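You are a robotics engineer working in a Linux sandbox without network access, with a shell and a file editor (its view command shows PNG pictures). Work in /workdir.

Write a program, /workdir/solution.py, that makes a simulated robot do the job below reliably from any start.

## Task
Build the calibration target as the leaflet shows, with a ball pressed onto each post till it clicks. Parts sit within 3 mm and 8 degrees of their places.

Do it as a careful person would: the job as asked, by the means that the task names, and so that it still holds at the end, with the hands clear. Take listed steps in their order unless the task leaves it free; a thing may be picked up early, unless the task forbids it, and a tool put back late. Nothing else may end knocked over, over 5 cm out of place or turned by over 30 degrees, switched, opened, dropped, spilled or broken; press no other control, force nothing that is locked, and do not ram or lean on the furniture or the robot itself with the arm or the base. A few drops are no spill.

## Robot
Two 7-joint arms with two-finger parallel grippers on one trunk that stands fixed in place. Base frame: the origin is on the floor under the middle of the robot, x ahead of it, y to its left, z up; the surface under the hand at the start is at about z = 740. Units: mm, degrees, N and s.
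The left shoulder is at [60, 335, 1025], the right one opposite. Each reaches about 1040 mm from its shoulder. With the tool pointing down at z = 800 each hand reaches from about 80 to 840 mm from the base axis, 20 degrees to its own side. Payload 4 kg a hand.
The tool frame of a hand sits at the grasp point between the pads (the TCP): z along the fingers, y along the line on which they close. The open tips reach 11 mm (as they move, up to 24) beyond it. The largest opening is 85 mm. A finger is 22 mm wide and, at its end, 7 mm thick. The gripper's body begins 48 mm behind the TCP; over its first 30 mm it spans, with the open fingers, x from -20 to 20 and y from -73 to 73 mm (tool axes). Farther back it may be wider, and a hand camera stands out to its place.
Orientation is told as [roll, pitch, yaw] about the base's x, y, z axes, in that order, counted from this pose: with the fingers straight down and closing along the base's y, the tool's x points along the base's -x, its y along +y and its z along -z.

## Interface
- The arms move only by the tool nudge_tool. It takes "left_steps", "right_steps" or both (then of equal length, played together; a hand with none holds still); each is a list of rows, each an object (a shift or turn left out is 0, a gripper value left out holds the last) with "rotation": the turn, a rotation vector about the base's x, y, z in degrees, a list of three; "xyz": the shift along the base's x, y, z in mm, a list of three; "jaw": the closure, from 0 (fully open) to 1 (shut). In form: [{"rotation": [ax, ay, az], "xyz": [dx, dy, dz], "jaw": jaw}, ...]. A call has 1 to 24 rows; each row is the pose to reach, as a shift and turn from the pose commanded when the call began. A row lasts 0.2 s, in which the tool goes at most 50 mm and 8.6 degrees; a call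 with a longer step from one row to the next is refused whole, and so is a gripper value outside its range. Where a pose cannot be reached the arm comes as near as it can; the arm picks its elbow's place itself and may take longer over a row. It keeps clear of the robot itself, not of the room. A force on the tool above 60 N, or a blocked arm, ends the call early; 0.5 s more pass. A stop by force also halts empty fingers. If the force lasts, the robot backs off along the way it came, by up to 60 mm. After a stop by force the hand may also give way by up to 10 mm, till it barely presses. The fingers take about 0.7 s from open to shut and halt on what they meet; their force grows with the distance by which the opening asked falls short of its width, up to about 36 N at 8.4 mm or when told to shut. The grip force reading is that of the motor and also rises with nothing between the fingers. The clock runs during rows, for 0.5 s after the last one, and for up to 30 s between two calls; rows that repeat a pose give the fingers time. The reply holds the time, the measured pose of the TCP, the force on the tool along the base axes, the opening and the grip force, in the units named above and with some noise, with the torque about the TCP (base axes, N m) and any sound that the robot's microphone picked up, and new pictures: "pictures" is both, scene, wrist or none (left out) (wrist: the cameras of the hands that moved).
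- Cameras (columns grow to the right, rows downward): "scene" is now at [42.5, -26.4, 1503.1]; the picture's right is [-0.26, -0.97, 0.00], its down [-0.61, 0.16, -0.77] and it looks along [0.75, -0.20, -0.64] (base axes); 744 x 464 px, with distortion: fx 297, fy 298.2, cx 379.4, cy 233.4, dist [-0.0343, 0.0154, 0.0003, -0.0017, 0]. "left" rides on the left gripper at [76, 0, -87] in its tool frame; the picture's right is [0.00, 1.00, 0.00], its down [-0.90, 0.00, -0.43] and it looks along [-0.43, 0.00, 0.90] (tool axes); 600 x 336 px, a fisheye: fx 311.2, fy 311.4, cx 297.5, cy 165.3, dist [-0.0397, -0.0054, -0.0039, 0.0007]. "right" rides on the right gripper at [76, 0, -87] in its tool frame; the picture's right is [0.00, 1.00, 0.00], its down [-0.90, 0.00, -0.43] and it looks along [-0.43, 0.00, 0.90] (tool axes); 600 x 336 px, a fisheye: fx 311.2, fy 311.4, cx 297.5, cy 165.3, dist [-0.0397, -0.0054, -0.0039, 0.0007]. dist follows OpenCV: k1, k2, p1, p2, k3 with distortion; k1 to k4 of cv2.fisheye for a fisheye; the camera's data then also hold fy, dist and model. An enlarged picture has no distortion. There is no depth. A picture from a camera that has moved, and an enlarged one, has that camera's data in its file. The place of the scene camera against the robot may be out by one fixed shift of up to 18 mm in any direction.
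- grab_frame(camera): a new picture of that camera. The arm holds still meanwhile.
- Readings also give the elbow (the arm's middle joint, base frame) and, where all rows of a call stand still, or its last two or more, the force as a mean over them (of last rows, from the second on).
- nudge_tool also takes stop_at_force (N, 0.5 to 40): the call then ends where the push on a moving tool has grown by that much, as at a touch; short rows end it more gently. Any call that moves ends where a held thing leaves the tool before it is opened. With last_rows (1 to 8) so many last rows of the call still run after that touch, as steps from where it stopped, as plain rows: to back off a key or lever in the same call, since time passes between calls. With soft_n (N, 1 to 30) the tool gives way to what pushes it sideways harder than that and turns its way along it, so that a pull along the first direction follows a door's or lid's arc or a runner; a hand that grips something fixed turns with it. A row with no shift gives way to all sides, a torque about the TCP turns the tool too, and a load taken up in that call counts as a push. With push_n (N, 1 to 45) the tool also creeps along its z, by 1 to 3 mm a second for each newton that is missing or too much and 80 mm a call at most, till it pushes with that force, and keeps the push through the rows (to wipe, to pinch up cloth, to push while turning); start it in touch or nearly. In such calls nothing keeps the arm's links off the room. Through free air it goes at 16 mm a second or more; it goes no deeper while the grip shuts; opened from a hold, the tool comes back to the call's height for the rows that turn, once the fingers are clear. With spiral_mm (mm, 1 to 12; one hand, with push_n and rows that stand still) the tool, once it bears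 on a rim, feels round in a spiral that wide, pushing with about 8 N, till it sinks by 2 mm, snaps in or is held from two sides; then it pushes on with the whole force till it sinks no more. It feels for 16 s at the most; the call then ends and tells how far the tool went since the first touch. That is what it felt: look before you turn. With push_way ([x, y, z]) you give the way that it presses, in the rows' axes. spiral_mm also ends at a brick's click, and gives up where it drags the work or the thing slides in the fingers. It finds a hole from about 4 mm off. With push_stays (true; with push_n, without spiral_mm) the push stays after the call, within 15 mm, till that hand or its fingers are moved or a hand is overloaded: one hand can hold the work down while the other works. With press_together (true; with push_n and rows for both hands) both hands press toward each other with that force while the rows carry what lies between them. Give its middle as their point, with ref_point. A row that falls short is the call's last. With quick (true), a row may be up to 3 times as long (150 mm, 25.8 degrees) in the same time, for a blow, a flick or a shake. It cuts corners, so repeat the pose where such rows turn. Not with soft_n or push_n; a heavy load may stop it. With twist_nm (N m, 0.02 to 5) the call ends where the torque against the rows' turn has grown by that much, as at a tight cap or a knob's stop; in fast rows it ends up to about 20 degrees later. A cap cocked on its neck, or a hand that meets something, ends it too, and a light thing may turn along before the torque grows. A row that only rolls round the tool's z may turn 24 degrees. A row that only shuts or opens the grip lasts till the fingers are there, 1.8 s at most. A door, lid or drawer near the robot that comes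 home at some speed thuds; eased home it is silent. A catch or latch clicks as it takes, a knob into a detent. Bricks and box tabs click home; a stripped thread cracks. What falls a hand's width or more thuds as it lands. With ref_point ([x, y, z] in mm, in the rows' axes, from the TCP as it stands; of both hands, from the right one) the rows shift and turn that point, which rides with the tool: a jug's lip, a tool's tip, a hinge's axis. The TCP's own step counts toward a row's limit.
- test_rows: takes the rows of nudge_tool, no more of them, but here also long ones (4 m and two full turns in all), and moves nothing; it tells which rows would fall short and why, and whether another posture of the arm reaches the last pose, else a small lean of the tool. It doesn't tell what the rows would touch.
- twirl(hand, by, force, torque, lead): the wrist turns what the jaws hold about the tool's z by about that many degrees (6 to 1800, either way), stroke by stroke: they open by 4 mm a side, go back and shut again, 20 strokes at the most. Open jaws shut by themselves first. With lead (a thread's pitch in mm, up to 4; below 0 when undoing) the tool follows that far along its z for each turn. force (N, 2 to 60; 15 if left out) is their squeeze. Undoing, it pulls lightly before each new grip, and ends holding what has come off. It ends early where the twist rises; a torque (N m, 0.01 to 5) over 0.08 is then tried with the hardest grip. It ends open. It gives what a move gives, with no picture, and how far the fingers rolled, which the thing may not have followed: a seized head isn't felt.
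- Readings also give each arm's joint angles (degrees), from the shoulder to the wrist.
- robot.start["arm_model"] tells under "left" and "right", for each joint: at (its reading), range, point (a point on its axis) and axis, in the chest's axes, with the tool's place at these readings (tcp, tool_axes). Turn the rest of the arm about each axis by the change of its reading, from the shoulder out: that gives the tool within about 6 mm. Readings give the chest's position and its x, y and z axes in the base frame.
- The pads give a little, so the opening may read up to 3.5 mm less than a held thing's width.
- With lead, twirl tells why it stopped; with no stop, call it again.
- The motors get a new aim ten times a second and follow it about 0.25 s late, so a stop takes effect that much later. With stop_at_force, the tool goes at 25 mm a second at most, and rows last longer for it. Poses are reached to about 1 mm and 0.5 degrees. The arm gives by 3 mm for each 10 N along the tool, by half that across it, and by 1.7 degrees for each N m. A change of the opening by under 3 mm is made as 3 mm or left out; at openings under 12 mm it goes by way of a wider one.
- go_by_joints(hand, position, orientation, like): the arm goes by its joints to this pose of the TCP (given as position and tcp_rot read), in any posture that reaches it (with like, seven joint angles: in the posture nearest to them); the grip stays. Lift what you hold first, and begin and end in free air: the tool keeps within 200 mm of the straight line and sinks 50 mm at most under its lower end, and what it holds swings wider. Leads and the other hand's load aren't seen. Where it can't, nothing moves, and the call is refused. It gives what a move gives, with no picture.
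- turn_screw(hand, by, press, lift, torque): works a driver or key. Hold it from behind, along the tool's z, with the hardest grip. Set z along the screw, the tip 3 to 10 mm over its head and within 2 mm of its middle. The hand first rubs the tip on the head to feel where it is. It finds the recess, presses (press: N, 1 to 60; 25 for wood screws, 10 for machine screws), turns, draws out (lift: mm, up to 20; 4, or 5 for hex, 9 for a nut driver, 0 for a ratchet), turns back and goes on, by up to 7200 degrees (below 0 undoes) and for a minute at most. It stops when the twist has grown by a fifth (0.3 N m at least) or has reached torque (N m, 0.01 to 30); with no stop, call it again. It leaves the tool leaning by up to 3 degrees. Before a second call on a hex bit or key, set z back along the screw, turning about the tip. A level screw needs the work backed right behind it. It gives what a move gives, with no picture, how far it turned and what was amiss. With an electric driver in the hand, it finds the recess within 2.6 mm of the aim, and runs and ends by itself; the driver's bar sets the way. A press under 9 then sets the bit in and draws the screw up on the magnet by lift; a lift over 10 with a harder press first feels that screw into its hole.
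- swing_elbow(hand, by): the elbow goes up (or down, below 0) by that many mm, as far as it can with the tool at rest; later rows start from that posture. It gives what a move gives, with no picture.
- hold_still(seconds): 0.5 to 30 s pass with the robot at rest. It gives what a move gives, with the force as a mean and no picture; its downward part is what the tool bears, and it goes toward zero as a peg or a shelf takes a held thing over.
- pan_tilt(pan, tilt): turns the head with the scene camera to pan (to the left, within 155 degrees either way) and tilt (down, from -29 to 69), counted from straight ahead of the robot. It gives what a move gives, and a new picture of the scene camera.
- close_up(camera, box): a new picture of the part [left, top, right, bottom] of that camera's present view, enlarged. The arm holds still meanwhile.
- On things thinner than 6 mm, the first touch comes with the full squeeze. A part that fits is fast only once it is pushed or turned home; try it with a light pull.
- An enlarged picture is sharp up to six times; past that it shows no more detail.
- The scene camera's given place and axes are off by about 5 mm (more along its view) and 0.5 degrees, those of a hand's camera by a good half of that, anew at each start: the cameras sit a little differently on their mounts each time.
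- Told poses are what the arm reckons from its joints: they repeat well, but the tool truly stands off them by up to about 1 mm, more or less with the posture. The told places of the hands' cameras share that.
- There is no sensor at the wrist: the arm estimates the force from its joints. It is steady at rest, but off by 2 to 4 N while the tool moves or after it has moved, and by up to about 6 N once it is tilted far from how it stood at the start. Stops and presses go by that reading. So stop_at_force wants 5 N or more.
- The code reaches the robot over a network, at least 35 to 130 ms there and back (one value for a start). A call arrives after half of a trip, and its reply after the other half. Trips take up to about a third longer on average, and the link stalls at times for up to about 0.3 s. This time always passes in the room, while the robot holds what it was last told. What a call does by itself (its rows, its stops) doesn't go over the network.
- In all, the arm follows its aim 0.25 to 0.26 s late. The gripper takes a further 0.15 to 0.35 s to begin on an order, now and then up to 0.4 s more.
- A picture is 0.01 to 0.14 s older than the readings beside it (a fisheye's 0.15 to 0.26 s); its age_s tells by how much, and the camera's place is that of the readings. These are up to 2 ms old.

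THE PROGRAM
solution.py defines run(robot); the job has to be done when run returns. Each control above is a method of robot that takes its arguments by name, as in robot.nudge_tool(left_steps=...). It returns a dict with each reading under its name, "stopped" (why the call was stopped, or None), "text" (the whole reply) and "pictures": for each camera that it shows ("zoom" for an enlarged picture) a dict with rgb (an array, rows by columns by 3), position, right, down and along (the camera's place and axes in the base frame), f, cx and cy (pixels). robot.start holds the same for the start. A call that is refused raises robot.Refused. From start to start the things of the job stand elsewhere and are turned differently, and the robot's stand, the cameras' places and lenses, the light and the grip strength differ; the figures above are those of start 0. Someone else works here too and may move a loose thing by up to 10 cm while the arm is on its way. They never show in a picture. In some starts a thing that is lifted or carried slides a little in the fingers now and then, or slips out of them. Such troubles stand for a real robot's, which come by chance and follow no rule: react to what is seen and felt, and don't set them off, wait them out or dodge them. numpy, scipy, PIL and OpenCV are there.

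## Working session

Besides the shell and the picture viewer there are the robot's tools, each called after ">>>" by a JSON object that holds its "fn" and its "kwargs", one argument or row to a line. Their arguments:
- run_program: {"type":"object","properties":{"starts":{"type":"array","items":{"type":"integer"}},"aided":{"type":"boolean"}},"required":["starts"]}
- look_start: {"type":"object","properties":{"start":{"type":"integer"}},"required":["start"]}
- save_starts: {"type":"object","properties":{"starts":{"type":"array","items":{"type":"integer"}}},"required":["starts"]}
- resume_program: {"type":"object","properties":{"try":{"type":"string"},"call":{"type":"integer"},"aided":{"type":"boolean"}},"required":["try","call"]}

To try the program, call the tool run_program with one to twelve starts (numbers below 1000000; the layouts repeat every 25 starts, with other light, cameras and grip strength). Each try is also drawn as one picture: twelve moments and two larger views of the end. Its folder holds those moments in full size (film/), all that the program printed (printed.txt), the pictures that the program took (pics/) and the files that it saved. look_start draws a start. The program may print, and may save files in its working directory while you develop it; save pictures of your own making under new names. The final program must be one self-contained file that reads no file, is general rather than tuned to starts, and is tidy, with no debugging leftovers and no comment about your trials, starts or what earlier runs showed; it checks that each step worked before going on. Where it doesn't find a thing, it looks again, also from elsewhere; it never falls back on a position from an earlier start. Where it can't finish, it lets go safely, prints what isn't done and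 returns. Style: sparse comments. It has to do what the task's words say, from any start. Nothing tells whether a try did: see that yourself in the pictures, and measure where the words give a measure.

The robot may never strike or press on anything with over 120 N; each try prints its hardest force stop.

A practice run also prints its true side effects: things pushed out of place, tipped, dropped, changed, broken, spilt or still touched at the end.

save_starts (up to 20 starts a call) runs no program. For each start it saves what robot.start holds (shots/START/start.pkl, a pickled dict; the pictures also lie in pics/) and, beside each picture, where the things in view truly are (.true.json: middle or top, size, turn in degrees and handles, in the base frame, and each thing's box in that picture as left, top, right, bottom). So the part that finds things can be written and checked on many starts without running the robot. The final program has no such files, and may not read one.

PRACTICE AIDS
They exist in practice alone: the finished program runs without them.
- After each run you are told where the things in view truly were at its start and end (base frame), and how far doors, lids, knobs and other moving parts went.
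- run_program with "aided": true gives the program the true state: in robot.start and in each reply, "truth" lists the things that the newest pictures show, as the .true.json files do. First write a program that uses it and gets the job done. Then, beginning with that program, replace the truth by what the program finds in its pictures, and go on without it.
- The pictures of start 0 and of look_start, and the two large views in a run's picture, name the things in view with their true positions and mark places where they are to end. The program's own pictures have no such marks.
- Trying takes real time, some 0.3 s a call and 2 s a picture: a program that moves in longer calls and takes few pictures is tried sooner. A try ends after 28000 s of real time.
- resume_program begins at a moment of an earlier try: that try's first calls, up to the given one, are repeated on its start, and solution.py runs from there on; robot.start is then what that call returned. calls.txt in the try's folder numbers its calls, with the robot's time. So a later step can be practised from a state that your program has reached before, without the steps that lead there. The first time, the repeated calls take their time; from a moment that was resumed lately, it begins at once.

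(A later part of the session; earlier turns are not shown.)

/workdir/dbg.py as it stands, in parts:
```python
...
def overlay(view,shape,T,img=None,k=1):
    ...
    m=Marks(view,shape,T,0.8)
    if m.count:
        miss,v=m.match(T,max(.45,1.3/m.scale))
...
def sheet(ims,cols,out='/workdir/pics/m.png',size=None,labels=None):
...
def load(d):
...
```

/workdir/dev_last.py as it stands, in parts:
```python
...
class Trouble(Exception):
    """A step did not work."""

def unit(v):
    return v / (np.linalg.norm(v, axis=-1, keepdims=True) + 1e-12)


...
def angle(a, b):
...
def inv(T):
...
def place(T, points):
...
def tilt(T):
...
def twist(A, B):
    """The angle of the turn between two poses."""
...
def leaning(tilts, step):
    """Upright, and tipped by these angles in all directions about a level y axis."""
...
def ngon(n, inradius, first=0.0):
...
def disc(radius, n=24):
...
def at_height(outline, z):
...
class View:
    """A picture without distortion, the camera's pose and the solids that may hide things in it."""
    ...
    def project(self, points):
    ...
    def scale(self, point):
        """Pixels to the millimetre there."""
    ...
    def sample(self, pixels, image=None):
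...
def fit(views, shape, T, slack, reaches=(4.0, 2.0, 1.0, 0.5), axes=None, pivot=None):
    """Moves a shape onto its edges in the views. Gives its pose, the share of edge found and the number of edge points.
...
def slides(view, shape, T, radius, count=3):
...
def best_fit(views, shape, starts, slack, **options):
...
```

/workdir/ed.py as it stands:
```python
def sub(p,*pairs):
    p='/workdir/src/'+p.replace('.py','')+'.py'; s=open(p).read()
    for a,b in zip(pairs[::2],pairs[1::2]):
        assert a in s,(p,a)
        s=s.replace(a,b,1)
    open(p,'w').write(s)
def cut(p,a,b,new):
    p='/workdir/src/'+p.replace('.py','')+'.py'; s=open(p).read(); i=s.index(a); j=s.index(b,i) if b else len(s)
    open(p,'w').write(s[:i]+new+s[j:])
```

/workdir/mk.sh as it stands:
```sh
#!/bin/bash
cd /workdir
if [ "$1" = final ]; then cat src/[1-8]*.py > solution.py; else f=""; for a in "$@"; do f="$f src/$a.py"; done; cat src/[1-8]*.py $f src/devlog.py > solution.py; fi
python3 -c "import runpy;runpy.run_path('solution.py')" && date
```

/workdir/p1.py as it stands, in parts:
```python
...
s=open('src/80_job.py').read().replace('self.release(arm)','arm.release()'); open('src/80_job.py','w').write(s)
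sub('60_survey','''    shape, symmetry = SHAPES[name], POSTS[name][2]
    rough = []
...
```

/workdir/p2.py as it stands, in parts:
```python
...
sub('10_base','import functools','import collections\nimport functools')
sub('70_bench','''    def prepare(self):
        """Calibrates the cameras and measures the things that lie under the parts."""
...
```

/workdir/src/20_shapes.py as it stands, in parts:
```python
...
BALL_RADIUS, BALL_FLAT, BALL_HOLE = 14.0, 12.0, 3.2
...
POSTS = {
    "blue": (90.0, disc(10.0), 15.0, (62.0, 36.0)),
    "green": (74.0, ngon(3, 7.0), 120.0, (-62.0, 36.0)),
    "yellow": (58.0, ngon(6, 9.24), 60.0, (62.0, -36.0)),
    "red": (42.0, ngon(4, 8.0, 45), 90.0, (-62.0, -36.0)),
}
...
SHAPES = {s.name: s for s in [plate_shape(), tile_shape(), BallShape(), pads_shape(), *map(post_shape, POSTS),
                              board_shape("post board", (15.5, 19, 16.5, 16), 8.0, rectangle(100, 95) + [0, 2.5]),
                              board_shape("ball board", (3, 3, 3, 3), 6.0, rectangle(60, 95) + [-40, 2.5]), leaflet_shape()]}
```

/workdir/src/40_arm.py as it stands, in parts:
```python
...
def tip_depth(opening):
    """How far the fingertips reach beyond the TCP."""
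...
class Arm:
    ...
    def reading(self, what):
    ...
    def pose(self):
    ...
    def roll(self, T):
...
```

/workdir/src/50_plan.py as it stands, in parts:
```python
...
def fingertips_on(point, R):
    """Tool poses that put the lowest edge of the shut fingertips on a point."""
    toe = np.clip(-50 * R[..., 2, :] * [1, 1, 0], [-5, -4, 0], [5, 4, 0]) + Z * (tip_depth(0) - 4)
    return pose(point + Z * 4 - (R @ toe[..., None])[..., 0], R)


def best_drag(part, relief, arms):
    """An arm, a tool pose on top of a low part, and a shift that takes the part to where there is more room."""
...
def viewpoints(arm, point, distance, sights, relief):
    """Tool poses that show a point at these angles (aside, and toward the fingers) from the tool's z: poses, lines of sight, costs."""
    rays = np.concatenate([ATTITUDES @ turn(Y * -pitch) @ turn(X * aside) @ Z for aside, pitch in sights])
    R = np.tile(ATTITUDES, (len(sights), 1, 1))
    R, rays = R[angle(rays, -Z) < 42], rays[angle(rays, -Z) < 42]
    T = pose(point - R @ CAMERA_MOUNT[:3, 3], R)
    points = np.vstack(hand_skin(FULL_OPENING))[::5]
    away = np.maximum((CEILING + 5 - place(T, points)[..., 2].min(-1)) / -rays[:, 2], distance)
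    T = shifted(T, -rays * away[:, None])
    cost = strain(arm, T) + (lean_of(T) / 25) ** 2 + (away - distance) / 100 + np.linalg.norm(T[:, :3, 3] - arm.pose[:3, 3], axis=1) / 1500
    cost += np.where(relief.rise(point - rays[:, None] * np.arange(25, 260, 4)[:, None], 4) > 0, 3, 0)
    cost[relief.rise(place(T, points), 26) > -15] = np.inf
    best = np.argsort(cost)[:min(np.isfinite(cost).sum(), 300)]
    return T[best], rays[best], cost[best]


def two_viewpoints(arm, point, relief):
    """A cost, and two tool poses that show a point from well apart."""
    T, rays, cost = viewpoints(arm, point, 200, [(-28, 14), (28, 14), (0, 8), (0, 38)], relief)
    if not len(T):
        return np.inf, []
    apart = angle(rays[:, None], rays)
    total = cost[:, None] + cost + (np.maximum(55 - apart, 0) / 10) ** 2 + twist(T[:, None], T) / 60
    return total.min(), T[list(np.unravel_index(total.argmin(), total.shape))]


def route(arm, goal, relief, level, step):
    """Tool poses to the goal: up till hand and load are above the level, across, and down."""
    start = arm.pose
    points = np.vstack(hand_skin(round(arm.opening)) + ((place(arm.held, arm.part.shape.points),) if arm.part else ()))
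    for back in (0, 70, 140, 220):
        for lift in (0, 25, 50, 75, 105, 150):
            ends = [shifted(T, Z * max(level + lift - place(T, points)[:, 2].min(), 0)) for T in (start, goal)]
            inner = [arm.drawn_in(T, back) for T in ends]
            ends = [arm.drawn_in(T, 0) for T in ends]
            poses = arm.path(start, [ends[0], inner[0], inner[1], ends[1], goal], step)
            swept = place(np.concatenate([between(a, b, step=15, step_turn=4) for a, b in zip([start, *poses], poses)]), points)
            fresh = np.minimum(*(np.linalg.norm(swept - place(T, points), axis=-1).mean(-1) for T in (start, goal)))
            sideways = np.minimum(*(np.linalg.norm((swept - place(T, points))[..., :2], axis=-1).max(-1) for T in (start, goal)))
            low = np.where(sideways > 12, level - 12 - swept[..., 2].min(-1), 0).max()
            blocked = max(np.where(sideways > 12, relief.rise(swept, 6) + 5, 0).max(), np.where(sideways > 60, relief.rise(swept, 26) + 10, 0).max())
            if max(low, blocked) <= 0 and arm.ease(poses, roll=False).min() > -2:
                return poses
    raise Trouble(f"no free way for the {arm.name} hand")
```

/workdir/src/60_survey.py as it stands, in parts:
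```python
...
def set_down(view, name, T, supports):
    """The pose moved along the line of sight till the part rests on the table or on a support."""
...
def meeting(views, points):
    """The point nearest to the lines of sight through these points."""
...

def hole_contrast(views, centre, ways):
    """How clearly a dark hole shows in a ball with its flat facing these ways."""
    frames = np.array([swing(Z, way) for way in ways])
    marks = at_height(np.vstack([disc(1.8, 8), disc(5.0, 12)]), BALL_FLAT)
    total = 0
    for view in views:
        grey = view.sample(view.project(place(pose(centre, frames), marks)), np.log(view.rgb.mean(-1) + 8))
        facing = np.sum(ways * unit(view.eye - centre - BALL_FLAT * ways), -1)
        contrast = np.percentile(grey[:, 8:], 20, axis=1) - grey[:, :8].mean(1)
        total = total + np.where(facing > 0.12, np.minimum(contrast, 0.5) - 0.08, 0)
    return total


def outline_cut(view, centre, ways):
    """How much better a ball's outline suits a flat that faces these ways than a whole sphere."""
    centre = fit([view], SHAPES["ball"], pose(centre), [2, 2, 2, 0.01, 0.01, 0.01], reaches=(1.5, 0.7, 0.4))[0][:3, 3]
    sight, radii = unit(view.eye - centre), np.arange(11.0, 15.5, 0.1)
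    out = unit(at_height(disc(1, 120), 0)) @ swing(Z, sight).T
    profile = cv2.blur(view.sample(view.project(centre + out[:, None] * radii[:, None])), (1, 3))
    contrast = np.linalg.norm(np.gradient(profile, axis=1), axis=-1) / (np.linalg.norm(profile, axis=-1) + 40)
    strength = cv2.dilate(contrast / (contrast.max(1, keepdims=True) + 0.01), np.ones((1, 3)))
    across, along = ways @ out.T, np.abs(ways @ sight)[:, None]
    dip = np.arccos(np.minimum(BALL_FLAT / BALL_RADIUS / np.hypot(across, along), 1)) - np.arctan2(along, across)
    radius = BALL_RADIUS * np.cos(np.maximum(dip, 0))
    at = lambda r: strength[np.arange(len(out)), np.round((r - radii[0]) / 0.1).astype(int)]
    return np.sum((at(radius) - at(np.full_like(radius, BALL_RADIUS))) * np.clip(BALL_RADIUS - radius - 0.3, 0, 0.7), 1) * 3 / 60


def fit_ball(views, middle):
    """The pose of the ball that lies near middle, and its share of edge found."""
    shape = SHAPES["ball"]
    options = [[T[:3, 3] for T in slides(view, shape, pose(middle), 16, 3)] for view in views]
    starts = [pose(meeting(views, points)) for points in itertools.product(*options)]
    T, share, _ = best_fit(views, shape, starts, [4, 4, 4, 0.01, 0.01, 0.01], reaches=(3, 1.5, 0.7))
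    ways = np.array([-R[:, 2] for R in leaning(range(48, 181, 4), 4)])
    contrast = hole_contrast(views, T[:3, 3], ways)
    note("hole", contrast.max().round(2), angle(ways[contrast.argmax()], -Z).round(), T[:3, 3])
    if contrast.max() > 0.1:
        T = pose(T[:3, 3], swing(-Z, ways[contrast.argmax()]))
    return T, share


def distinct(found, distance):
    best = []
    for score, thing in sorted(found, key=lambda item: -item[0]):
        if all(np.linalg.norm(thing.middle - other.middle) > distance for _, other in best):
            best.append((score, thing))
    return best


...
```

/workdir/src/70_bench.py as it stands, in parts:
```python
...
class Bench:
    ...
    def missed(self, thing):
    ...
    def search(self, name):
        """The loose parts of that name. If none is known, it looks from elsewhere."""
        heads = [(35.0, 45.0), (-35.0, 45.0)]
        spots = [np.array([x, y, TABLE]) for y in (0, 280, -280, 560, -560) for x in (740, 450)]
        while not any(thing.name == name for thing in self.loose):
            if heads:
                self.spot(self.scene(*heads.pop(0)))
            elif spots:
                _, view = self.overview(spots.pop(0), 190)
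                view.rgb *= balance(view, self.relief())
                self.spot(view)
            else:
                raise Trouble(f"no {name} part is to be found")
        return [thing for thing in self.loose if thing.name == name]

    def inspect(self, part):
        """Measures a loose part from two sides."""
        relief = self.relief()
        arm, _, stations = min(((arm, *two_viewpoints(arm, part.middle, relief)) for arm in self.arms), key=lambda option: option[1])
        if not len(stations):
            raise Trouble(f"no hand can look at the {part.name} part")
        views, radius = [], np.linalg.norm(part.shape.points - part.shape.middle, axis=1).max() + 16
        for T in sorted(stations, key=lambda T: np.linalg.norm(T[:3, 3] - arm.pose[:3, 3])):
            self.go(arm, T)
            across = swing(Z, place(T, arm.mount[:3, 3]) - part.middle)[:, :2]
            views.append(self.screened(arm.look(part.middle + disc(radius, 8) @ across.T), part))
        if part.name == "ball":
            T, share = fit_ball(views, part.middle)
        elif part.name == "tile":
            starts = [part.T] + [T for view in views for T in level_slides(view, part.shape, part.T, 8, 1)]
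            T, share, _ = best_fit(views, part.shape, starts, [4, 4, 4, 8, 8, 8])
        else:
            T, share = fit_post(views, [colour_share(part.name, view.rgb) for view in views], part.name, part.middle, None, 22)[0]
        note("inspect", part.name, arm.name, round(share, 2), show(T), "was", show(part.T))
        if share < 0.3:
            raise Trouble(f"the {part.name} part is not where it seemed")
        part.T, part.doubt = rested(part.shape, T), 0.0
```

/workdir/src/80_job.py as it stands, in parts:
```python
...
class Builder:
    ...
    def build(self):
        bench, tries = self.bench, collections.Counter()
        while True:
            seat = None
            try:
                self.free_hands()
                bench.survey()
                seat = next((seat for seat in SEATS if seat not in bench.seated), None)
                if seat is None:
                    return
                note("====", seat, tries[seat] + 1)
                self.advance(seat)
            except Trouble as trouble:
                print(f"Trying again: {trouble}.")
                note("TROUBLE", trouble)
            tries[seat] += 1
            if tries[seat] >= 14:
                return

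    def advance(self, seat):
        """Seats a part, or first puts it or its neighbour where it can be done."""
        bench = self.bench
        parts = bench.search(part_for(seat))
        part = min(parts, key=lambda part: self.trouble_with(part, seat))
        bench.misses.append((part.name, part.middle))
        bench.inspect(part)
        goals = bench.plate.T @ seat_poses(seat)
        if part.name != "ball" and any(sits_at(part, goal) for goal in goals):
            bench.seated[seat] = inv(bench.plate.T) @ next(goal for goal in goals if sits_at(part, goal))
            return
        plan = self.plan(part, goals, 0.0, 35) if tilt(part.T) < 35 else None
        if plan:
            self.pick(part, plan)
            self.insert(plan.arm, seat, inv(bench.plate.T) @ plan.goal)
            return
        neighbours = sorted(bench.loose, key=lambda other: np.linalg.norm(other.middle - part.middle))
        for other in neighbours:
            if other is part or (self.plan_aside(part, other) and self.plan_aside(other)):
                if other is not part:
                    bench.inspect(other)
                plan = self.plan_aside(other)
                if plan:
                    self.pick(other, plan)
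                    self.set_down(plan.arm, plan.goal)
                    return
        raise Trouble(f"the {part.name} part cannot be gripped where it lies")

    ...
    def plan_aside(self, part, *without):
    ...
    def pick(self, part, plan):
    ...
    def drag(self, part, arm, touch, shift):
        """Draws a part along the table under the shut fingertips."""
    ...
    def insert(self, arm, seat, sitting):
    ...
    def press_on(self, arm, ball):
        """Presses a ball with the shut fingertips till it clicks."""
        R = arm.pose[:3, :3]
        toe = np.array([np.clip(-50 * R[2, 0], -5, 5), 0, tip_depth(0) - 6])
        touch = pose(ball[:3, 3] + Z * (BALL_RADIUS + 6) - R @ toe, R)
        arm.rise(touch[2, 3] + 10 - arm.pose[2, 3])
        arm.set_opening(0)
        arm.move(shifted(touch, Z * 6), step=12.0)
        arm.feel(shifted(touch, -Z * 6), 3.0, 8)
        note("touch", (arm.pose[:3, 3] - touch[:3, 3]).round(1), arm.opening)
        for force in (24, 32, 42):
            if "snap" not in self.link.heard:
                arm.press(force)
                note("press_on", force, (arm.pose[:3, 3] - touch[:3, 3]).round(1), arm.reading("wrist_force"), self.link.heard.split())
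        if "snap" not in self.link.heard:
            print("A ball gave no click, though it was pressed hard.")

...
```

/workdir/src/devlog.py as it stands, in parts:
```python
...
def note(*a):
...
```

```bash
cd /workdir && cat > t6.py <<'E'
exec(open('dbg.py').read())
ims=[];lab=[]
want=[('013_start0',349),('013_start0',457),('013_start0',511),('013_start17',504),('013_start17',585),('013_start17',933)]
ways=np.array([-R[:,2] for R in leaning(range(32,181,4),4)])
for d,n,vs,ce,tl in pickle.load(open('balls.pkl','rb')):
  if (d,n) in want:
    for rgb,f,c,T in vs:
        v=View({'rgb':rgb,'f':f,'cx':c[0]+.5,'cy':c[1]+.5},T); v.rgb=rgb.astype(np.float32)
        Tb,sh,_=fit([v], SHAPES["ball"], pose(ce), [2, 2, 2, 0.01, 0.01, 0.01], reaches=(1.5, 0.7, 0.4))
        im=overlay(v,SHAPES['ball'],Tb); p=v.project(ce).astype(int); r=int(19*v.scale(ce))
        ims.append(im[max(p[1]-r,0):p[1]+r,max(p[0]-r,0):p[0]+r]); lab.append(f'{d[9:]} {n} {outline_cut(v,ce,ways).max():.2f} {sh:.2f}')
sheet(ims,4,size=380,labels=lab)
E
python3 t6.py
```

```text
(no output)
```

View /workdir/pics/m.png

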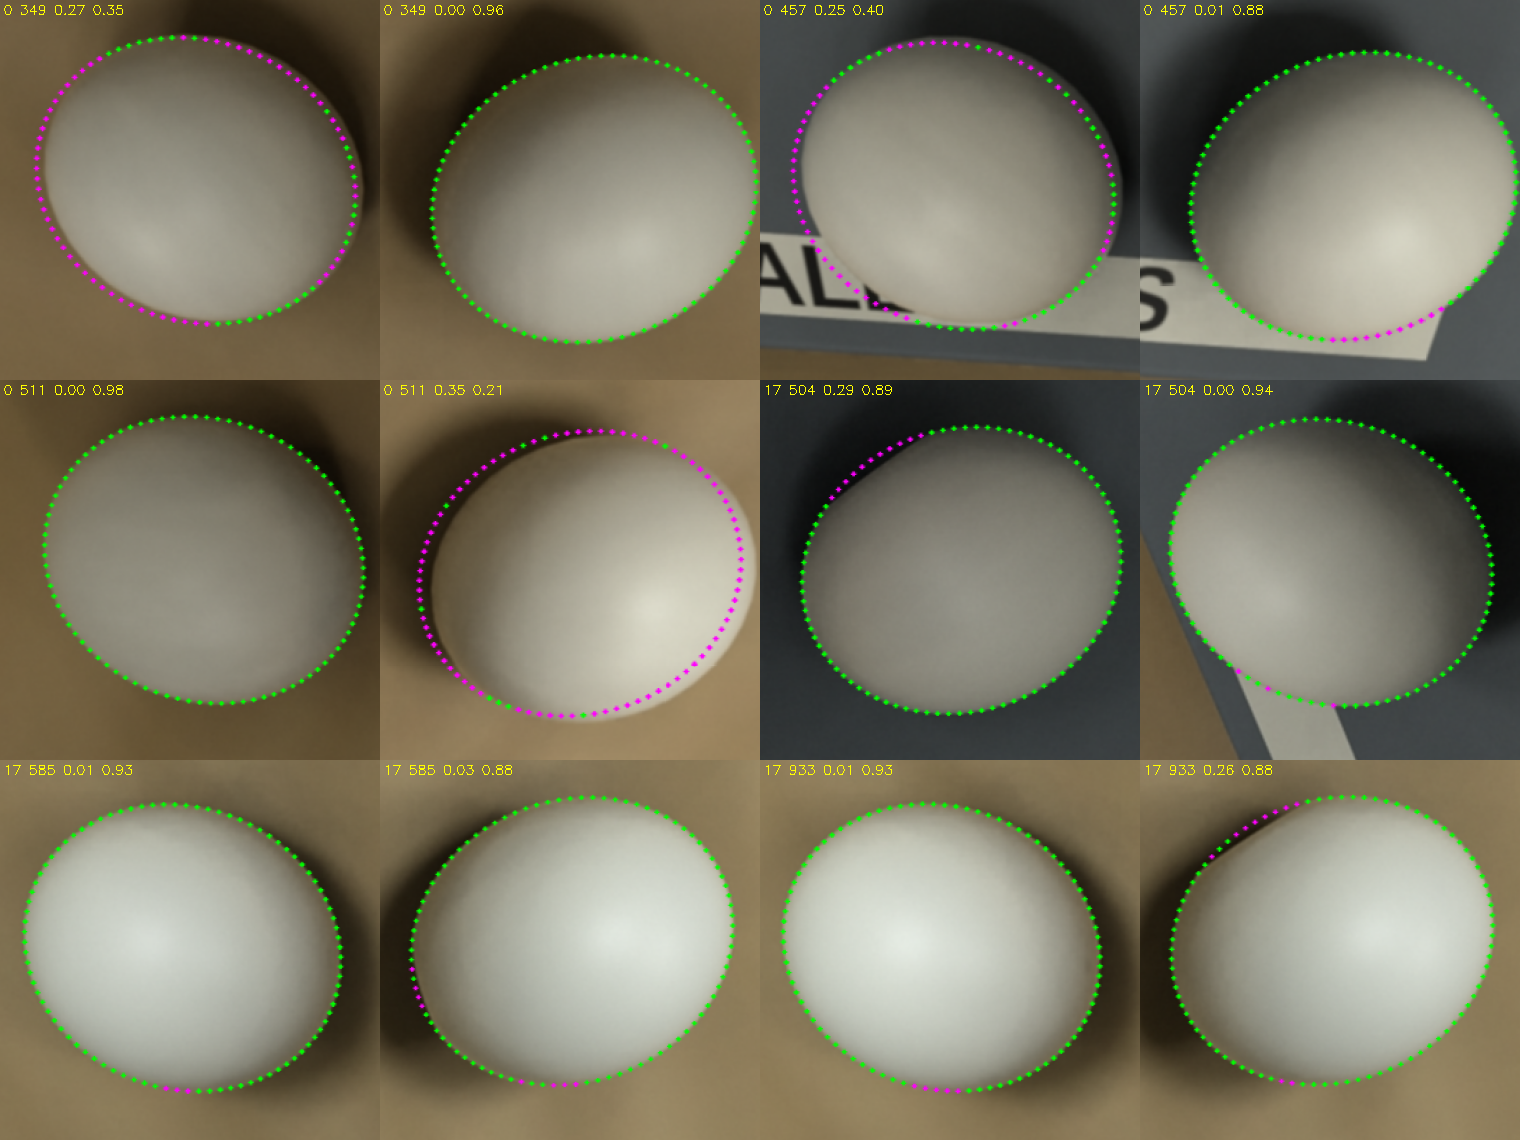

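```bash
cd /workdir && python3 - <<'E'
exec(open('ed.py').read())
sub('60_survey','''    centre = fit([view], SHAPES["ball"], pose(centre), [2, 2, 2, 0.01, 0.01, 0.01], reaches=(1.5, 0.7, 0.4))[0][:3, 3]
    sight''','''    sight''',
'''    at = lambda r: strength[np.arange(len(out)), np.round((r - radii[0]) / 0.1).astype(int)]
    return np.sum((at(radius) - at(np.full_like(radius, BALL_RADIUS))) * np.clip(BALL_RADIUS - radius - 0.3, 0, 0.7), 1) * 3 / 60
''','''    cut, whole = (strength[np.arange(len(out)), np.searchsorted(radii, r - 0.05)] for r in (radius, BALL_RADIUS))
    return 0.05 * np.sum((cut - whole) * np.clip(BALL_RADIUS - radius - 0.3, 0, 0.7), 1)
''')
cut('60_survey','def hole_contrast','def outline_cut','''def hole_contrast(view, centre, frames):
    """How clearly a dark hole shows in a ball that is turned in these ways."""
    marks = at_height(np.vstack([disc(1.8, 8), disc(5.0, 12)]), -BALL_FLAT)
    grey = view.sample(view.project(place(pose(centre, frames), marks)), np.log(view.rgb.mean(-1) + 8))
    facing = np.sum(-frames[:, :, 2] * unit(view.eye - centre + BALL_FLAT * frames[:, :, 2]), -1)
    contrast = np.percentile(grey[:, 8:], 20, axis=1) - grey[:, :8].mean(1)
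    return np.where(facing > 0.12, np.minimum(contrast, 0.5) - 0.08, 0)


''')
sub('60_survey','def outline_cut(view, centre, ways):','def outline_cut(view, centre, frames):',
'''"""How much better a ball's outline suits a flat that faces these ways than a whole sphere."""''','''"""How much better the outline suits a ball that is turned in these ways, with its flat, than a whole sphere."""''',
'across, along = ways @ out.T, np.abs(ways @ sight)[:, None]','across, along = -frames[:, :, 2] @ out.T, np.abs(frames[:, :, 2] @ sight)[:, None]')
cut('60_survey','def fit_ball','def distinct','''def fit_ball(views, middle):
    """The pose of the ball that lies near middle, and its share of edge found."""
    shape, slack = SHAPES["ball"], [4, 4, 4, 0.01, 0.01, 0.01]
    fits = [best_fit([view], shape, slides(view, shape, pose(middle), 16, 3), slack, reaches=(3, 1.5, 0.7, 0.4)) for view in views]
    clear = [(view, T[:3, 3]) for view, (T, share, _) in zip(views, fits) if share > 0.5]
    if len(clear) < 2:
        return pose(middle), 0.0
    centre = meeting(*zip(*clear))
    apart = max(np.linalg.norm(np.cross(centre - seen, unit(seen - view.eye))) for view, seen in clear)
    frames = np.array(leaning(range(36, 181, 4), 4))
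    signs = sum(hole_contrast(view, seen, frames) + outline_cut(view, seen, frames) for view, seen in clear)
    note("flat", [round(f[1], 2) for f in fits], "apart", apart.round(1), signs.max().round(2), tilt(frames[signs.argmax()]).round(), centre)
    return pose(centre, frames[signs.argmax()] if signs.max() > 0.08 else None), float(apart < 6)


''')
sub('50_plan','''    best = np.argsort(cost)[:min(np.isfinite(cost).sum(), 300)]
    return T[best], rays[best], cost[best]
''','''    best = np.argsort(cost)[:np.isfinite(cost).sum()]
    return T[best], rays[best], cost[best]
''')
cut('50_plan','def two_viewpoints','def route','''def two_sides(arm, point, relief):
    """A cost, and two tool poses that show a point from well apart."""
    T, rays, cost = (found[:300] for found in viewpoints(arm, point, 200, [(-28, 14), (28, 14), (0, 8), (0, 38)], relief))
    if not len(T):
        return np.inf, T
    apart = angle(rays[:, None], rays)
    total = cost[:, None] + cost + (np.maximum(55 - apart, 0) / 10) ** 2 + twist(T[:, None], T) / 60
    return total.min(), T[list(np.unravel_index(total.argmin(), total.shape))]


def four_sides(arm, point, relief):
    """A cost, and tool poses that show a point slantwise from all round."""
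    T, rays, cost = viewpoints(arm, point, 200, [(-28, 24), (28, 24), (0, 38), (0, 46)], relief)
    if not len(T):
        return np.inf, T
    total = cost + (angle(at_height(ngon(4, 0.58, 45), -1)[:, None], rays) / 10) ** 2
    return total.min(1).sum(), T[np.unique(total.argmin(1))]


''')
sub('70_bench','''        """Measures a loose part from two sides."""
        relief = self.relief()
        arm, _, stations = min(((arm, *two_viewpoints(arm, part.middle, relief))''','''        """Measures a loose part from several sides."""
        relief, sides = self.relief(), four_sides if part.name == "ball" else two_sides
        arm, _, stations = min(((arm, *sides(arm, part.middle, relief))''',
'sorted(stations, key=lambda T: np.linalg.norm(T[:3, 3] - arm.pose[:3, 3])):','sorted(stations, key=lambda T: abs(arm.roll(T) - arm.reading("joint angles")[6])):')
sub('80_job','''        neighbours = sorted(''','''        low = part.name not in POSTS or tilt(part.T) > 35
        neighbours = sorted(''')
E
grep -n "def advance" -A34 src/80_job.py | tail -22; cat > t5.py <<'E'
exec(open('dbg.py').read())
for d,n,vs,ce,tl in pickle.load(open('balls.pkl','rb')):
    views=[]
    for rgb,f,c,T in vs:
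        v=View({'rgb':rgb,'f':f,'cx':c[0]+.5,'cy':c[1]+.5},T); v.rgb=rgb.astype(np.float32); views.append(v)
    print(d[9:],n,tl,end=' '); fit_ball(views,ce+[2,-2,0])
E
python3 t5.py | cut -c1-90
```

```text
41-            self.pick(part, plan)
42-            self.insert(plan.arm, seat, inv(bench.plate.T) @ plan.goal)
43-            return
44-        low = part.name not in POSTS or tilt(part.T) > 35
45-        neighbours = sorted(bench.loose, key=lambda other: np.linalg.norm(other.middle - part.middle))
46-        for other in neighbours:
47-            if other is part or (self.plan_aside(part, other) and self.plan_aside(other)):
48-                if other is not part:
49-                    bench.inspect(other)
50-                plan = self.plan_aside(other)
51-                if plan:
52-                    self.pick(other, plan)
53-                    self.set_down(plan.arm, plan.goal)
54-                    return
55-        raise Trouble(f"the {part.name} part cannot be gripped where it lies")
56-
57-    def trouble_with(self, part, seat):
58-        plan = self.plan(part, self.bench.plate.T @ seat_poses(seat), 0.0, 35)
59-        return (plan.cost if plan else 20) + 5 * self.bench.missed(part)
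60-
61-    def plan(self, part, goals, costs, most_lean, *without):
62-        bench = self.bench
2 271 0.0 0 flat [0.95, 0.88] apart 0.3 0.0 0.0 [ 526.98 -131.88  751.15]
2 327 0.0 0 flat [0.99, 0.91] apart 0.2 0.0 0.0 [ 729.23 -341.23  760.24]
2 380 0.0 0 flat [0.98, 0.98] apart 0.0 0.0 0.0 [ 724.91 -239.96  760.46]
2 434 132.0 2 473 108.0 0 flat [0.95, 0.82] apart 0.2 0.7 108.0 [ 438.69 -162.32  752.2 ]
2 512 100.0 0 flat [0.94, 0.89] apart 0.2 0.84 100.0 [ 439.44 -140.32  751.74]
2 554 0.0 0 flat [0.95, 0.89] apart 0.1 0.0 0.0 [ 437.79 -153.02  750.55]
10 379 0.0 0 flat [0.9, 0.98] apart 0.0 0.0 0.0 [653.72 -10.29 751.74]
10 433 100.0 0 flat [0.8, 0.97] apart 0.2 0.72 100.0 [644.85 -37.55 752.68]
10 472 0.0 0 flat [0.99, 0.97] apart 0.1 0.0 0.0 [ 760.17 -310.55  760.81]
10 524 0.0 0 flat [0.9, 0.96] apart 0.1 0.0 0.0 [447.26 -30.18 751.55]
10 588 0.0 0 flat [0.97, 0.98] apart 0.4 0.0 0.0 [740.84 -27.35 751.39]
0 349 0.0 0 flat [0.95, 0.97] apart 1.0 0.0 0.0 [ 506.5  -108.25  752.06]
0 404 0.0 0 flat [0.95, 0.96] apart 0.8 0.0 0.0 [ 622.13 -117.18  751.84]
0 457 0.0 0 flat [0.89, 0.88] apart 0.8 0.0 64.0 [ 540.4  -303.93  761.03]
0 511 0.0 0 flat [0.98, 0.88] apart 1.0 0.0 68.0 [ 603.24 -478.85  751.74]
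1 393 0.0 0 flat [0.99, 0.98] apart 0.2 0.0 0.0 [ 607.61 -306.    760.89]
1 445 0.0 0 flat [0.98, 0.91] apart 0.3 0.0 0.0 [ 492.74 -112.43  752.01]
1 499 0.0 0 flat [0.98, 0.92] apart 0.0 0.0 0.0 [ 589.48 -230.54  761.19]
1 553 0.0 0 flat [0.86, 0.98] apart 0.4 0.0 72.0 [777.45   6.71 751.05]
13 457 0.0 0 flat [0.94, 0.98] apart 0.6 0.0 0.0 [468.03 109.56 752.  ]
13 509 0.0 0 flat [0.95, 0.96] apart 0.3 0.0 0.0 [ 543.19 -162.81  761.4 ]
13 561 0.0 0 flat [0.98, 0.93] apart 0.1 0.0 0.0 [ 741.83 -295.52  752.25]
13 614 132.0 0 flat [0.95, 0.9] apart 0.2 0.72 132.0 [ 800.06 -170.64  752.75]
15 359 0.0 0 flat [0.99, 0.97] apart 0.9 0.0 0.0 [ 523.65 -375.1   760.22]
15 412 0.0 0 flat [0.93, 0.94] apart 0.7 0.0 0.0 [ 484.92 -308.36  760.22]
15 466 0.0 0 flat [0.98, 0.88] apart 0.9 0.0 0.0 [ 731.08 -288.49  750.8 ]
15 520 0.0 0 flat [0.95, 0.91] apart 1.1 0.0 0.0 [ 595.2  -167.25  751.42]
17 420 0.0 0 flat [0.96, 0.92] apart 0.2 0.0 0.0 [533.24 174.11 751.46]
17 474 0.0 0 flat [0.98, 0.96] apart 0.4 0.0 0.0 [ 661.53 -318.48  751.83]
17 504 0.0 0 flat [0.89, 0.94] apart 0.4 0.29 52.0 [548.15 -99.99 761.73]
17 585 0.0 0 flat [0.93, 0.88] apart 0.3 0.03 56.0 [439.28  20.25 752.59]
17 667 0.0 0 flat [0.92, 0.96] apart 0.4 0.0 64.0 [658.01 224.73 751.23]
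17 720 0.0 0 flat [0.98, 0.98] apart 0.3 0.0 0.0 [ 791.75 -104.36  751.83]
17 772 0.0 0 flat [0.9, 0.93] apart 0.2 0.16 56.0 [440.59  30.09 752.27]
17 853 0.0 0 flat [0.92, 0.94] apart 0.4 0.0 0.0 [441.54  28.78 752.01]
17 933 0.0 0 flat [0.93, 0.88] apart 0.3 0.26 72.0 [441.83  30.91 752.56]
17 1013 0.0 0 flat [0.88, 0.92] apart 0.3 0.04 52.0 [440.25  29.1  752.27]
17 1043 0.0 0 flat [0.87, 0.99] apart 0.0 0.0 68.0 [561.01  76.94 752.75]
17 1122 0.0 0 flat [0.93, 0.92] apart 0.3 0.0 0.0 [440.34  28.53 752.36]
17 1202 0.0 0 flat [0.93, 0.94] apart 0.3 0.0 0.0 [440.96  28.21 753.01]
17 1282 0.0 0 flat [0.93, 0.93] apart 0.4 0.0 0.0 [440.46  30.25 752.64]
17 1313 128.0 0 flat [0.86, 0.99] apart 0.2 0.84 128.0 [500.32  23.78 752.84]
17 1355 104.0 0 flat [0.89, 0.95] apart 0.3 0.7 104.0 [440.48  30.11 751.94]
17 1392 0.0 0 flat [0.94, 0.93] apart 0.5 0.0 0.0 [437.92  26.55 751.24]
19 343 0.0 0 flat [0.99, 0.98] apart 0.2 0.0 0.0 [ 759.63 -351.93  760.37]
19 396 0.0 0 flat [0.91, 0.98] apart 0.0 0.0 72.0 [506.27  50.53 751.17]
19 424 0.0 0 flat [0.92, 0.98] apart 0.2 0.0 0.0 [471.99  10.23 751.48]
19 478 0.0 0 flat [0.93, 0.93] apart 0.0 0.0 0.0 [542.44  -9.41 751.53]
19 532 0.0 0 flat [0.99, 0.98] apart 0.2 0.0 0.0 [ 704.22 -352.13  760.81]
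```

```bash
cd /workdir && python3 - <<'E'
exec(open('ed.py').read())
cut('60_survey','    if len(clear) < 2:\n        return pose(middle), 0.0','    frames = np.array(leaning(range(36','''    while True:
        if len(clear) < 2:
            return pose(middle), 0.0
        centre = meeting(*zip(*clear))
        apart = [np.linalg.norm(np.cross(centre - seen, unit(seen - view.eye))) for view, seen in clear]
        if max(apart) < 3.5:
            break
        del clear[np.argmax(apart)]
''')
sub('60_survey','apart.round(1), signs','np.round(apart, 1), signs','signs.max() > 0.08 else None), float(apart < 6)','signs.max() > 0.06 else None), max(share for _, share, _ in fits)')
cut('80_job','        plan = self.plan(part, goals, 0.0, 35) if tilt','    def trouble_with','''        low = part.name not in POSTS or tilt(part.T) > 35
        if not (low and bench.missed(part) % 4 == 0):
            plan = self.plan(part, goals, 0.0, 35) if tilt(part.T) < 35 else None
            if plan:
                self.pick(part, plan)
                return self.insert(plan.arm, seat, inv(bench.plate.T) @ plan.goal)
            for other in sorted(bench.loose, key=lambda other: np.linalg.norm(other.middle - part.middle)):
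                if other is not part and self.plan_aside(part, other) and self.plan_aside(other):
                    bench.inspect(other)
                elif other is not part:
                    continue
                plan = self.plan_aside(other)
                if plan:
                    self.pick(other, plan)
                    return self.set_down(plan.arm, plan.goal)
        if not low:
            raise Trouble(f"the {part.name} part cannot be gripped where it stands")
        self.drag(part, *best_drag(part, bench.relief(part), bench.arms))

''')
sub('80_job','''        R = arm.pose[:3, :3]
        toe = np.array([np.clip(-50 * R[2, 0], -5, 5), 0, tip_depth(0) - 6])
        touch = pose(ball[:3, 3] + Z * (BALL_RADIUS + 6) - R @ toe, R)
''','''        touch = fingertips_on(ball[:3, 3] + Z * BALL_RADIUS, arm.pose[:3, :3])
''')
sub('50_plan','''[-5, -4, 0], [5, 4, 0]) + Z * (tip_depth(0) - 4)
    return pose(point + Z * 4 -''','''[-5, -2, 0], [5, 2, 0]) + Z * (tip_depth(0) - 6)
    return pose(point + Z * 6 -''')
sub('80_job','''            except Trouble as trouble:
                print(f"Trying again: {trouble}.")
                note("TROUBLE", trouble)
''','''            except Trouble as trouble:
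                note("TROUBLE", trouble)
                print(f"Trying again: {trouble}.")
                tries[seat] += 4 * isinstance(trouble, Lost)
''')
sub('10_base','''def unit(v)''','''class Lost(Trouble):
    """A part was not found anywhere."""


def unit(v)''')
sub('70_bench','raise Trouble(f"no {name} part is to be found")','raise Lost(f"no {name} part is to be found")')
E
./mk.sh
```

```text
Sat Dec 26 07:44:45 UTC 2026
```

>>> {"fn": "run_program", "kwargs": {
  "starts": [9,22,13,23,3,4]
}}

```text
start 9: the program ran to its end; ended at 867 s after 447 calls; force stops 0; side effects: none; picture: runs/019_start9/film.png
truly, at the start (base frame, mm): socket plate middle [654.0, 110.0, 751.0], turned -109.0 degrees; red post middle [623.0, 415.0, 770.0], turned -90.0 degrees; yellow post middle [494.0, 426.0, 769.0], turned 63.0 degrees; green post middle [796.0, 305.0, 750.0], turned 79.0 degrees; blue post middle [718.0, 315.0, 794.0], turned -90.0 degrees; chequered tile middle [686.0, -220.0, 758.0], turned -106.0 degrees; white gauge ball middle [828.0, -185.0, 753.0], turned 16.0 degrees; white gauge ball middle [493.0, -204.0, 753.0], turned 177.0 degrees; white gauge ball middle [517.0, 31.0, 753.0], turned 130.0 degrees; white gauge ball middle [688.0, -96.0, 762.0], turned 37.0 degrees; ball board middle [653.0, -152.0, 747.0], turned -91.0 degrees; post board middle [668.0, 365.0, 748.0], turned -90.0 degrees
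truly, at the end (base frame, mm): socket plate middle [654.0, 110.0, 751.0], turned -109.0 degrees; red post middle [623.0, 415.0, 770.0], turned -90.0 degrees; yellow post middle [494.0, 426.0, 769.0], turned 63.0 degrees; green post middle [728.0, 19.0, 750.0], turned 61.0 degrees; blue post middle [669.0, 40.0, 795.0], turned -109.0 degrees; chequered tile middle [655.0, 110.0, 765.0], turned -109.0 degrees; white gauge ball middle [828.0, -185.0, 753.0], turned 16.0 degrees; white gauge ball middle [493.0, -204.0, 753.0], turned 177.0 degrees; white gauge ball middle [517.0, 31.0, 753.0], turned 130.0 degrees; white gauge ball middle [688.0, -96.0, 762.0], turned 37.0 degrees; green hose plug middle [406.0, 792.0, 756.0], turned 0.0 degrees; red hose plug middle [447.0, 792.0, 756.0], turned 0.0 degrees
Trying again: the green part is not where it seemed.
Trying again: the green part slipped out of the right hand.
Not done: green, yellow, red, red ball, yellow ball, green ball, blue ball.

start 22: the program ran to its end; ended at 1339 s after 843 calls; force stops 0; side effects: none; picture: runs/019_start22/film.png
truly, at the start (base frame, mm): socket plate middle [624.0, 131.0, 751.0], turned -67.0 degrees; red post middle [631.0, 437.0, 770.0], turned -92.0 degrees; yellow post middle [766.0, 533.0, 748.0], turned -8.0 degrees; green post middle [480.0, 410.0, 777.0], turned 64.0 degrees; blue post middle [722.0, 333.0, 794.0], turned -92.0 degrees; chequered tile middle [681.0, -316.0, 756.0], turned 162.0 degrees; white gauge ball middle [686.0, -27.0, 753.0], turned -139.0 degrees; white gauge ball middle [650.0, -15.0, 753.0], turned 36.0 degrees; white gauge ball middle [778.0, 237.0, 753.0], turned -164.0 degrees; white gauge ball middle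 [772.0, -223.0, 762.0], turned 146.0 degrees; ball board middle [686.0, -199.0, 747.0], turned -93.0 degrees; post board middle [674.0, 385.0, 748.0], turned -92.0 degrees
truly, at the end (base frame, mm): socket plate middle [624.0, 131.0, 751.0], turned -67.0 degrees; red post middle [567.0, 175.0, 771.0], turned -157.0 degrees; yellow post middle [614.0, 60.0, 779.0], turned -127.0 degrees; green post middle [635.0, 205.0, 787.0], turned 53.0 degrees; blue post middle [681.0, 88.0, 795.0], turned -117.0 degrees; chequered tile middle [624.0, 131.0, 765.0], turned -68.0 degrees; white gauge ball middle [633.0, 203.0, 829.0], turned -90.0 degrees; white gauge ball middle [614.0, 60.0, 813.0], turned 44.0 degrees; white gauge ball middle [681.0, 88.0, 845.0], turned 173.0 degrees; white gauge ball middle [567.0, 175.0, 797.0], turned -177.0 degrees; green hose plug middle [406.0, 792.0, 756.0], turned 0.0 degrees; red hose plug middle [447.0, 792.0, 756.0], turned 0.0 degrees
The calibration target is built.

start 13: the program ran to its end; ended at 1598 s after 1025 calls; force stops 0; side effects: none; picture: runs/019_start13/film.png
truly, at the start (base frame, mm): socket plate middle [623.0, 117.0, 751.0], turned -102.0 degrees; red post middle [550.0, 437.0, 770.0], turned -76.0 degrees; yellow post middle [469.0, 313.0, 748.0], turned 102.0 degrees; green post middle [652.0, 570.0, 745.0], turned 17.0 degrees; blue post middle [666.0, 363.0, 794.0], turned -76.0 degrees; chequered tile middle [608.0, -220.0, 758.0], turned 26.0 degrees; white gauge ball middle [468.0, 111.0, 753.0], turned -77.0 degrees; white gauge ball middle [742.0, -296.0, 753.0], turned -5.0 degrees; white gauge ball middle [542.0, -163.0, 762.0], turned 116.0 degrees; white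 gauge ball middle [800.0, -171.0, 753.0], turned 168.0 degrees; ball board middle [646.0, -151.0, 747.0], turned -92.0 degrees; post board middle [606.0, 400.0, 748.0], turned -76.0 degrees
truly, at the end (base frame, mm): socket plate middle [623.0, 117.0, 751.0], turned -102.0 degrees; red post middle [601.0, 185.0, 771.0], turned -102.0 degrees; yellow post middle [575.0, 64.0, 779.0], turned 18.0 degrees; green post middle [671.0, 167.0, 787.0], turned -102.0 degrees; blue post middle [645.0, 49.0, 795.0], turned -95.0 degrees; chequered tile middle [623.0, 117.0, 765.0], turned -102.0 degrees; white gauge ball middle [601.0, 185.0, 797.0], turned -61.0 degrees; white gauge ball middle [672.0, 170.0, 829.0], turned 12.0 degrees; white gauge ball middle [575.0, 64.0, 813.0], turned 118.0 degrees; white gauge ball middle [645.0, 49.0, 845.0], turned -104.0 degrees; green hose plug middle [356.0, 792.0, 756.0], turned 0.0 degrees; red hose plug middle [397.0, 792.0, 756.0], turned 0.0 degrees
Trying again: the tile part has been moved.
Trying again: the green part slipped out of the left hand.
Trying again: the ball part slipped out of the right hand.
Trying again: the ball part slipped out of the left hand.
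The calibration target is built.

start 23: the program ran to its end; ended at 1305 s after 861 calls; force stops 0; side effects: none; picture: runs/019_start23/film.png
truly, at the start (base frame, mm): socket plate middle [590.0, -42.0, 751.0], turned -93.0 degrees; red post middle [549.0, 250.0, 770.0], turned -84.0 degrees; yellow post middle [504.0, 142.0, 778.0], turned -126.0 degrees; green post middle [603.0, 309.0, 786.0], turned -12.0 degrees; blue post middle [654.0, 161.0, 794.0], turned -84.0 degrees; chequered tile middle [405.0, -173.0, 749.0], turned -39.0 degrees; white gauge ball middle [581.0, -154.0, 753.0], turned -156.0 degrees; white gauge ball middle [459.0, -33.0, 753.0], turned -46.0 degrees; white gauge ball middle [706.0, -108.0, 753.0], turned 69.0 degrees; white gauge ball middle [672.0, -381.0, 762.0], turned -1.0 degrees; post board middle [599.0, 205.0, 748.0], turned -84.0 degrees; ball board middle [596.0, -288.0, 747.0], turned -88.0 degrees
truly, at the end (base frame, mm): socket plate middle [591.0, -42.0, 751.0], turned -93.0 degrees; red post middle [558.0, 22.0, 771.0], turned -93.0 degrees; yellow post middle [551.0, -102.0, 779.0], turned -153.0 degrees; green post middle [633.0, 20.0, 787.0], turned 27.0 degrees; blue post middle [623.0, -106.0, 795.0], turned -90.0 degrees; chequered tile middle [591.0, -41.0, 765.0], turned -93.0 degrees; white gauge ball middle [623.0, -106.0, 845.0], turned -75.0 degrees; white gauge ball middle [551.0, -102.0, 813.0], turned -64.0 degrees; white gauge ball middle [558.0, 22.0, 797.0], turned 95.0 degrees; white gauge ball middle [630.0, 18.0, 829.0], turned 27.0 degrees; green hose plug middle [356.0, 642.0, 756.0], turned 0.0 degrees; red hose plug middle [397.0, 642.0, 756.0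], turned 0.0 degrees; hose board middle [330.0, 870.0, 744.0], turned -90.0 degrees
The calibration target is built.

start 3: the program ran to its end; ended at 714 s after 433 calls; force stops 0; side effects: none; picture: runs/019_start3/film.png
truly, at the start (base frame, mm): socket plate middle [638.0, 26.0, 751.0], turned -87.0 degrees; red post middle [618.0, 301.0, 770.0], turned -86.0 degrees; yellow post middle [767.0, 288.0, 778.0], turned -91.0 degrees; green post middle [788.0, 98.0, 777.0], turned 112.0 degrees; blue post middle [720.0, 208.0, 794.0], turned -86.0 degrees; chequered tile middle [763.0, -68.0, 749.0], turned 124.0 degrees; white gauge ball middle [500.0, 69.0, 753.0], turned 5.0 degrees; white gauge ball middle [532.0, -86.0, 753.0], turned -54.0 degrees; white gauge ball middle [576.0, -438.0, 753.0], turned 17.0 degrees; white gauge ball middle [689.0, -113.0, 753.0], turned 92.0 degrees; post board middle [666.0, 255.0, 748.0], turned -86.0 degrees; ball board middle [668.0, -265.0, 747.0], turned -90.0 degrees
truly, at the end (base frame, mm): socket plate middle [638.0, 26.0, 751.0], turned -87.0 degrees; red post middle [618.0, 301.0, 770.0], turned -86.0 degrees; yellow post middle [767.0, 288.0, 778.0], turned -91.0 degrees; green post middle [788.0, 98.0, 777.0], turned 112.0 degrees; blue post middle [708.0, 4.0, 749.0], turned 5.0 degrees; chequered tile middle [638.0, 25.0, 765.0], turned -87.0 degrees; white gauge ball middle [500.0, 69.0, 753.0], turned 5.0 degrees; white gauge ball middle [532.0, -86.0, 753.0], turned -54.0 degrees; white gauge ball middle [576.0, -438.0, 753.0], turned 17.0 degrees; white gauge ball middle [689.0, -113.0, 753.0], turned 92.0 degrees; green hose plug middle [406.0, 692.0, 756.0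], turned 0.0 degrees; red hose plug middle [447.0, 692.0, 756.0], turned 0.0 degrees
Trying again: the blue part slipped out of the left hand.
Trying again: the blue part can be neither gripped nor drawn out.
Trying again: the blue part is not where it seemed.
Trying again: the blue part is not where it seemed.
Trying again: the blue part is not where it seemed.
Trying again: the blue part is not where it seemed.
Trying again: the blue part can be neither gripped nor drawn out.
Trying again: the blue part is not where it seemed.
Trying again: the blue part is not where it seemed.
Not done: blue, green, yellow, red, red ball, yellow ball, green ball, blue ball.

start 4: the program ran to its end; ended at 721 s after 511 calls; force stops 0; side effects: none; picture: runs/019_start4/film.png
truly, at the start (base frame, mm): socket plate middle [553.0, 28.0, 751.0], turned -97.0 degrees; red post middle [576.0, 326.0, 770.0], turned -88.0 degrees; yellow post middle [376.0, 324.0, 769.0], turned -128.0 degrees; green post middle [616.0, 220.0, 786.0], turned 5.0 degrees; blue post middle [675.0, 229.0, 794.0], turned -88.0 degrees; chequered tile middle [540.0, -401.0, 757.0], turned -91.0 degrees; white gauge ball middle [563.0, -118.0, 753.0], turned -164.0 degrees; white gauge ball middle [723.0, -114.0, 753.0], turned -111.0 degrees; white gauge ball middle [684.0, -395.0, 762.0], turned 83.0 degrees; white gauge ball middle [671.0, -147.0, 753.0], turned 175.0 degrees; post board middle [623.0, 277.0, 748.0], turned -88.0 degrees; ball board middle [601.0, -291.0, 747.0], turned -95.0 degrees
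truly, at the end (base frame, mm): socket plate middle [553.0, 28.0, 751.0], turned -97.0 degrees; red post middle [524.0, 94.0, 771.0], turned -97.0 degrees; yellow post middle [510.0, -29.0, 779.0], turned -157.0 degrees; green post middle [599.0, 87.0, 787.0], turned 23.0 degrees; blue post middle [581.0, -38.0, 795.0], turned -116.0 degrees; chequered tile middle [553.0, 29.0, 765.0], turned -97.0 degrees; white gauge ball middle [510.0, -29.0, 813.0], turned -154.0 degrees; white gauge ball middle [596.0, 86.0, 829.0], turned -87.0 degrees; white gauge ball middle [524.0, 94.0, 797.0], turned 136.0 degrees; white gauge ball middle [581.0, -38.0, 845.0], turned -177.0 degrees; green hose plug middle [356.0, 692.0, 756.0], turned 0.0 degrees; red hose plug middle [397.0, 692.0, 756.0], turned 0.0 degrees
The calibration target is built.
```

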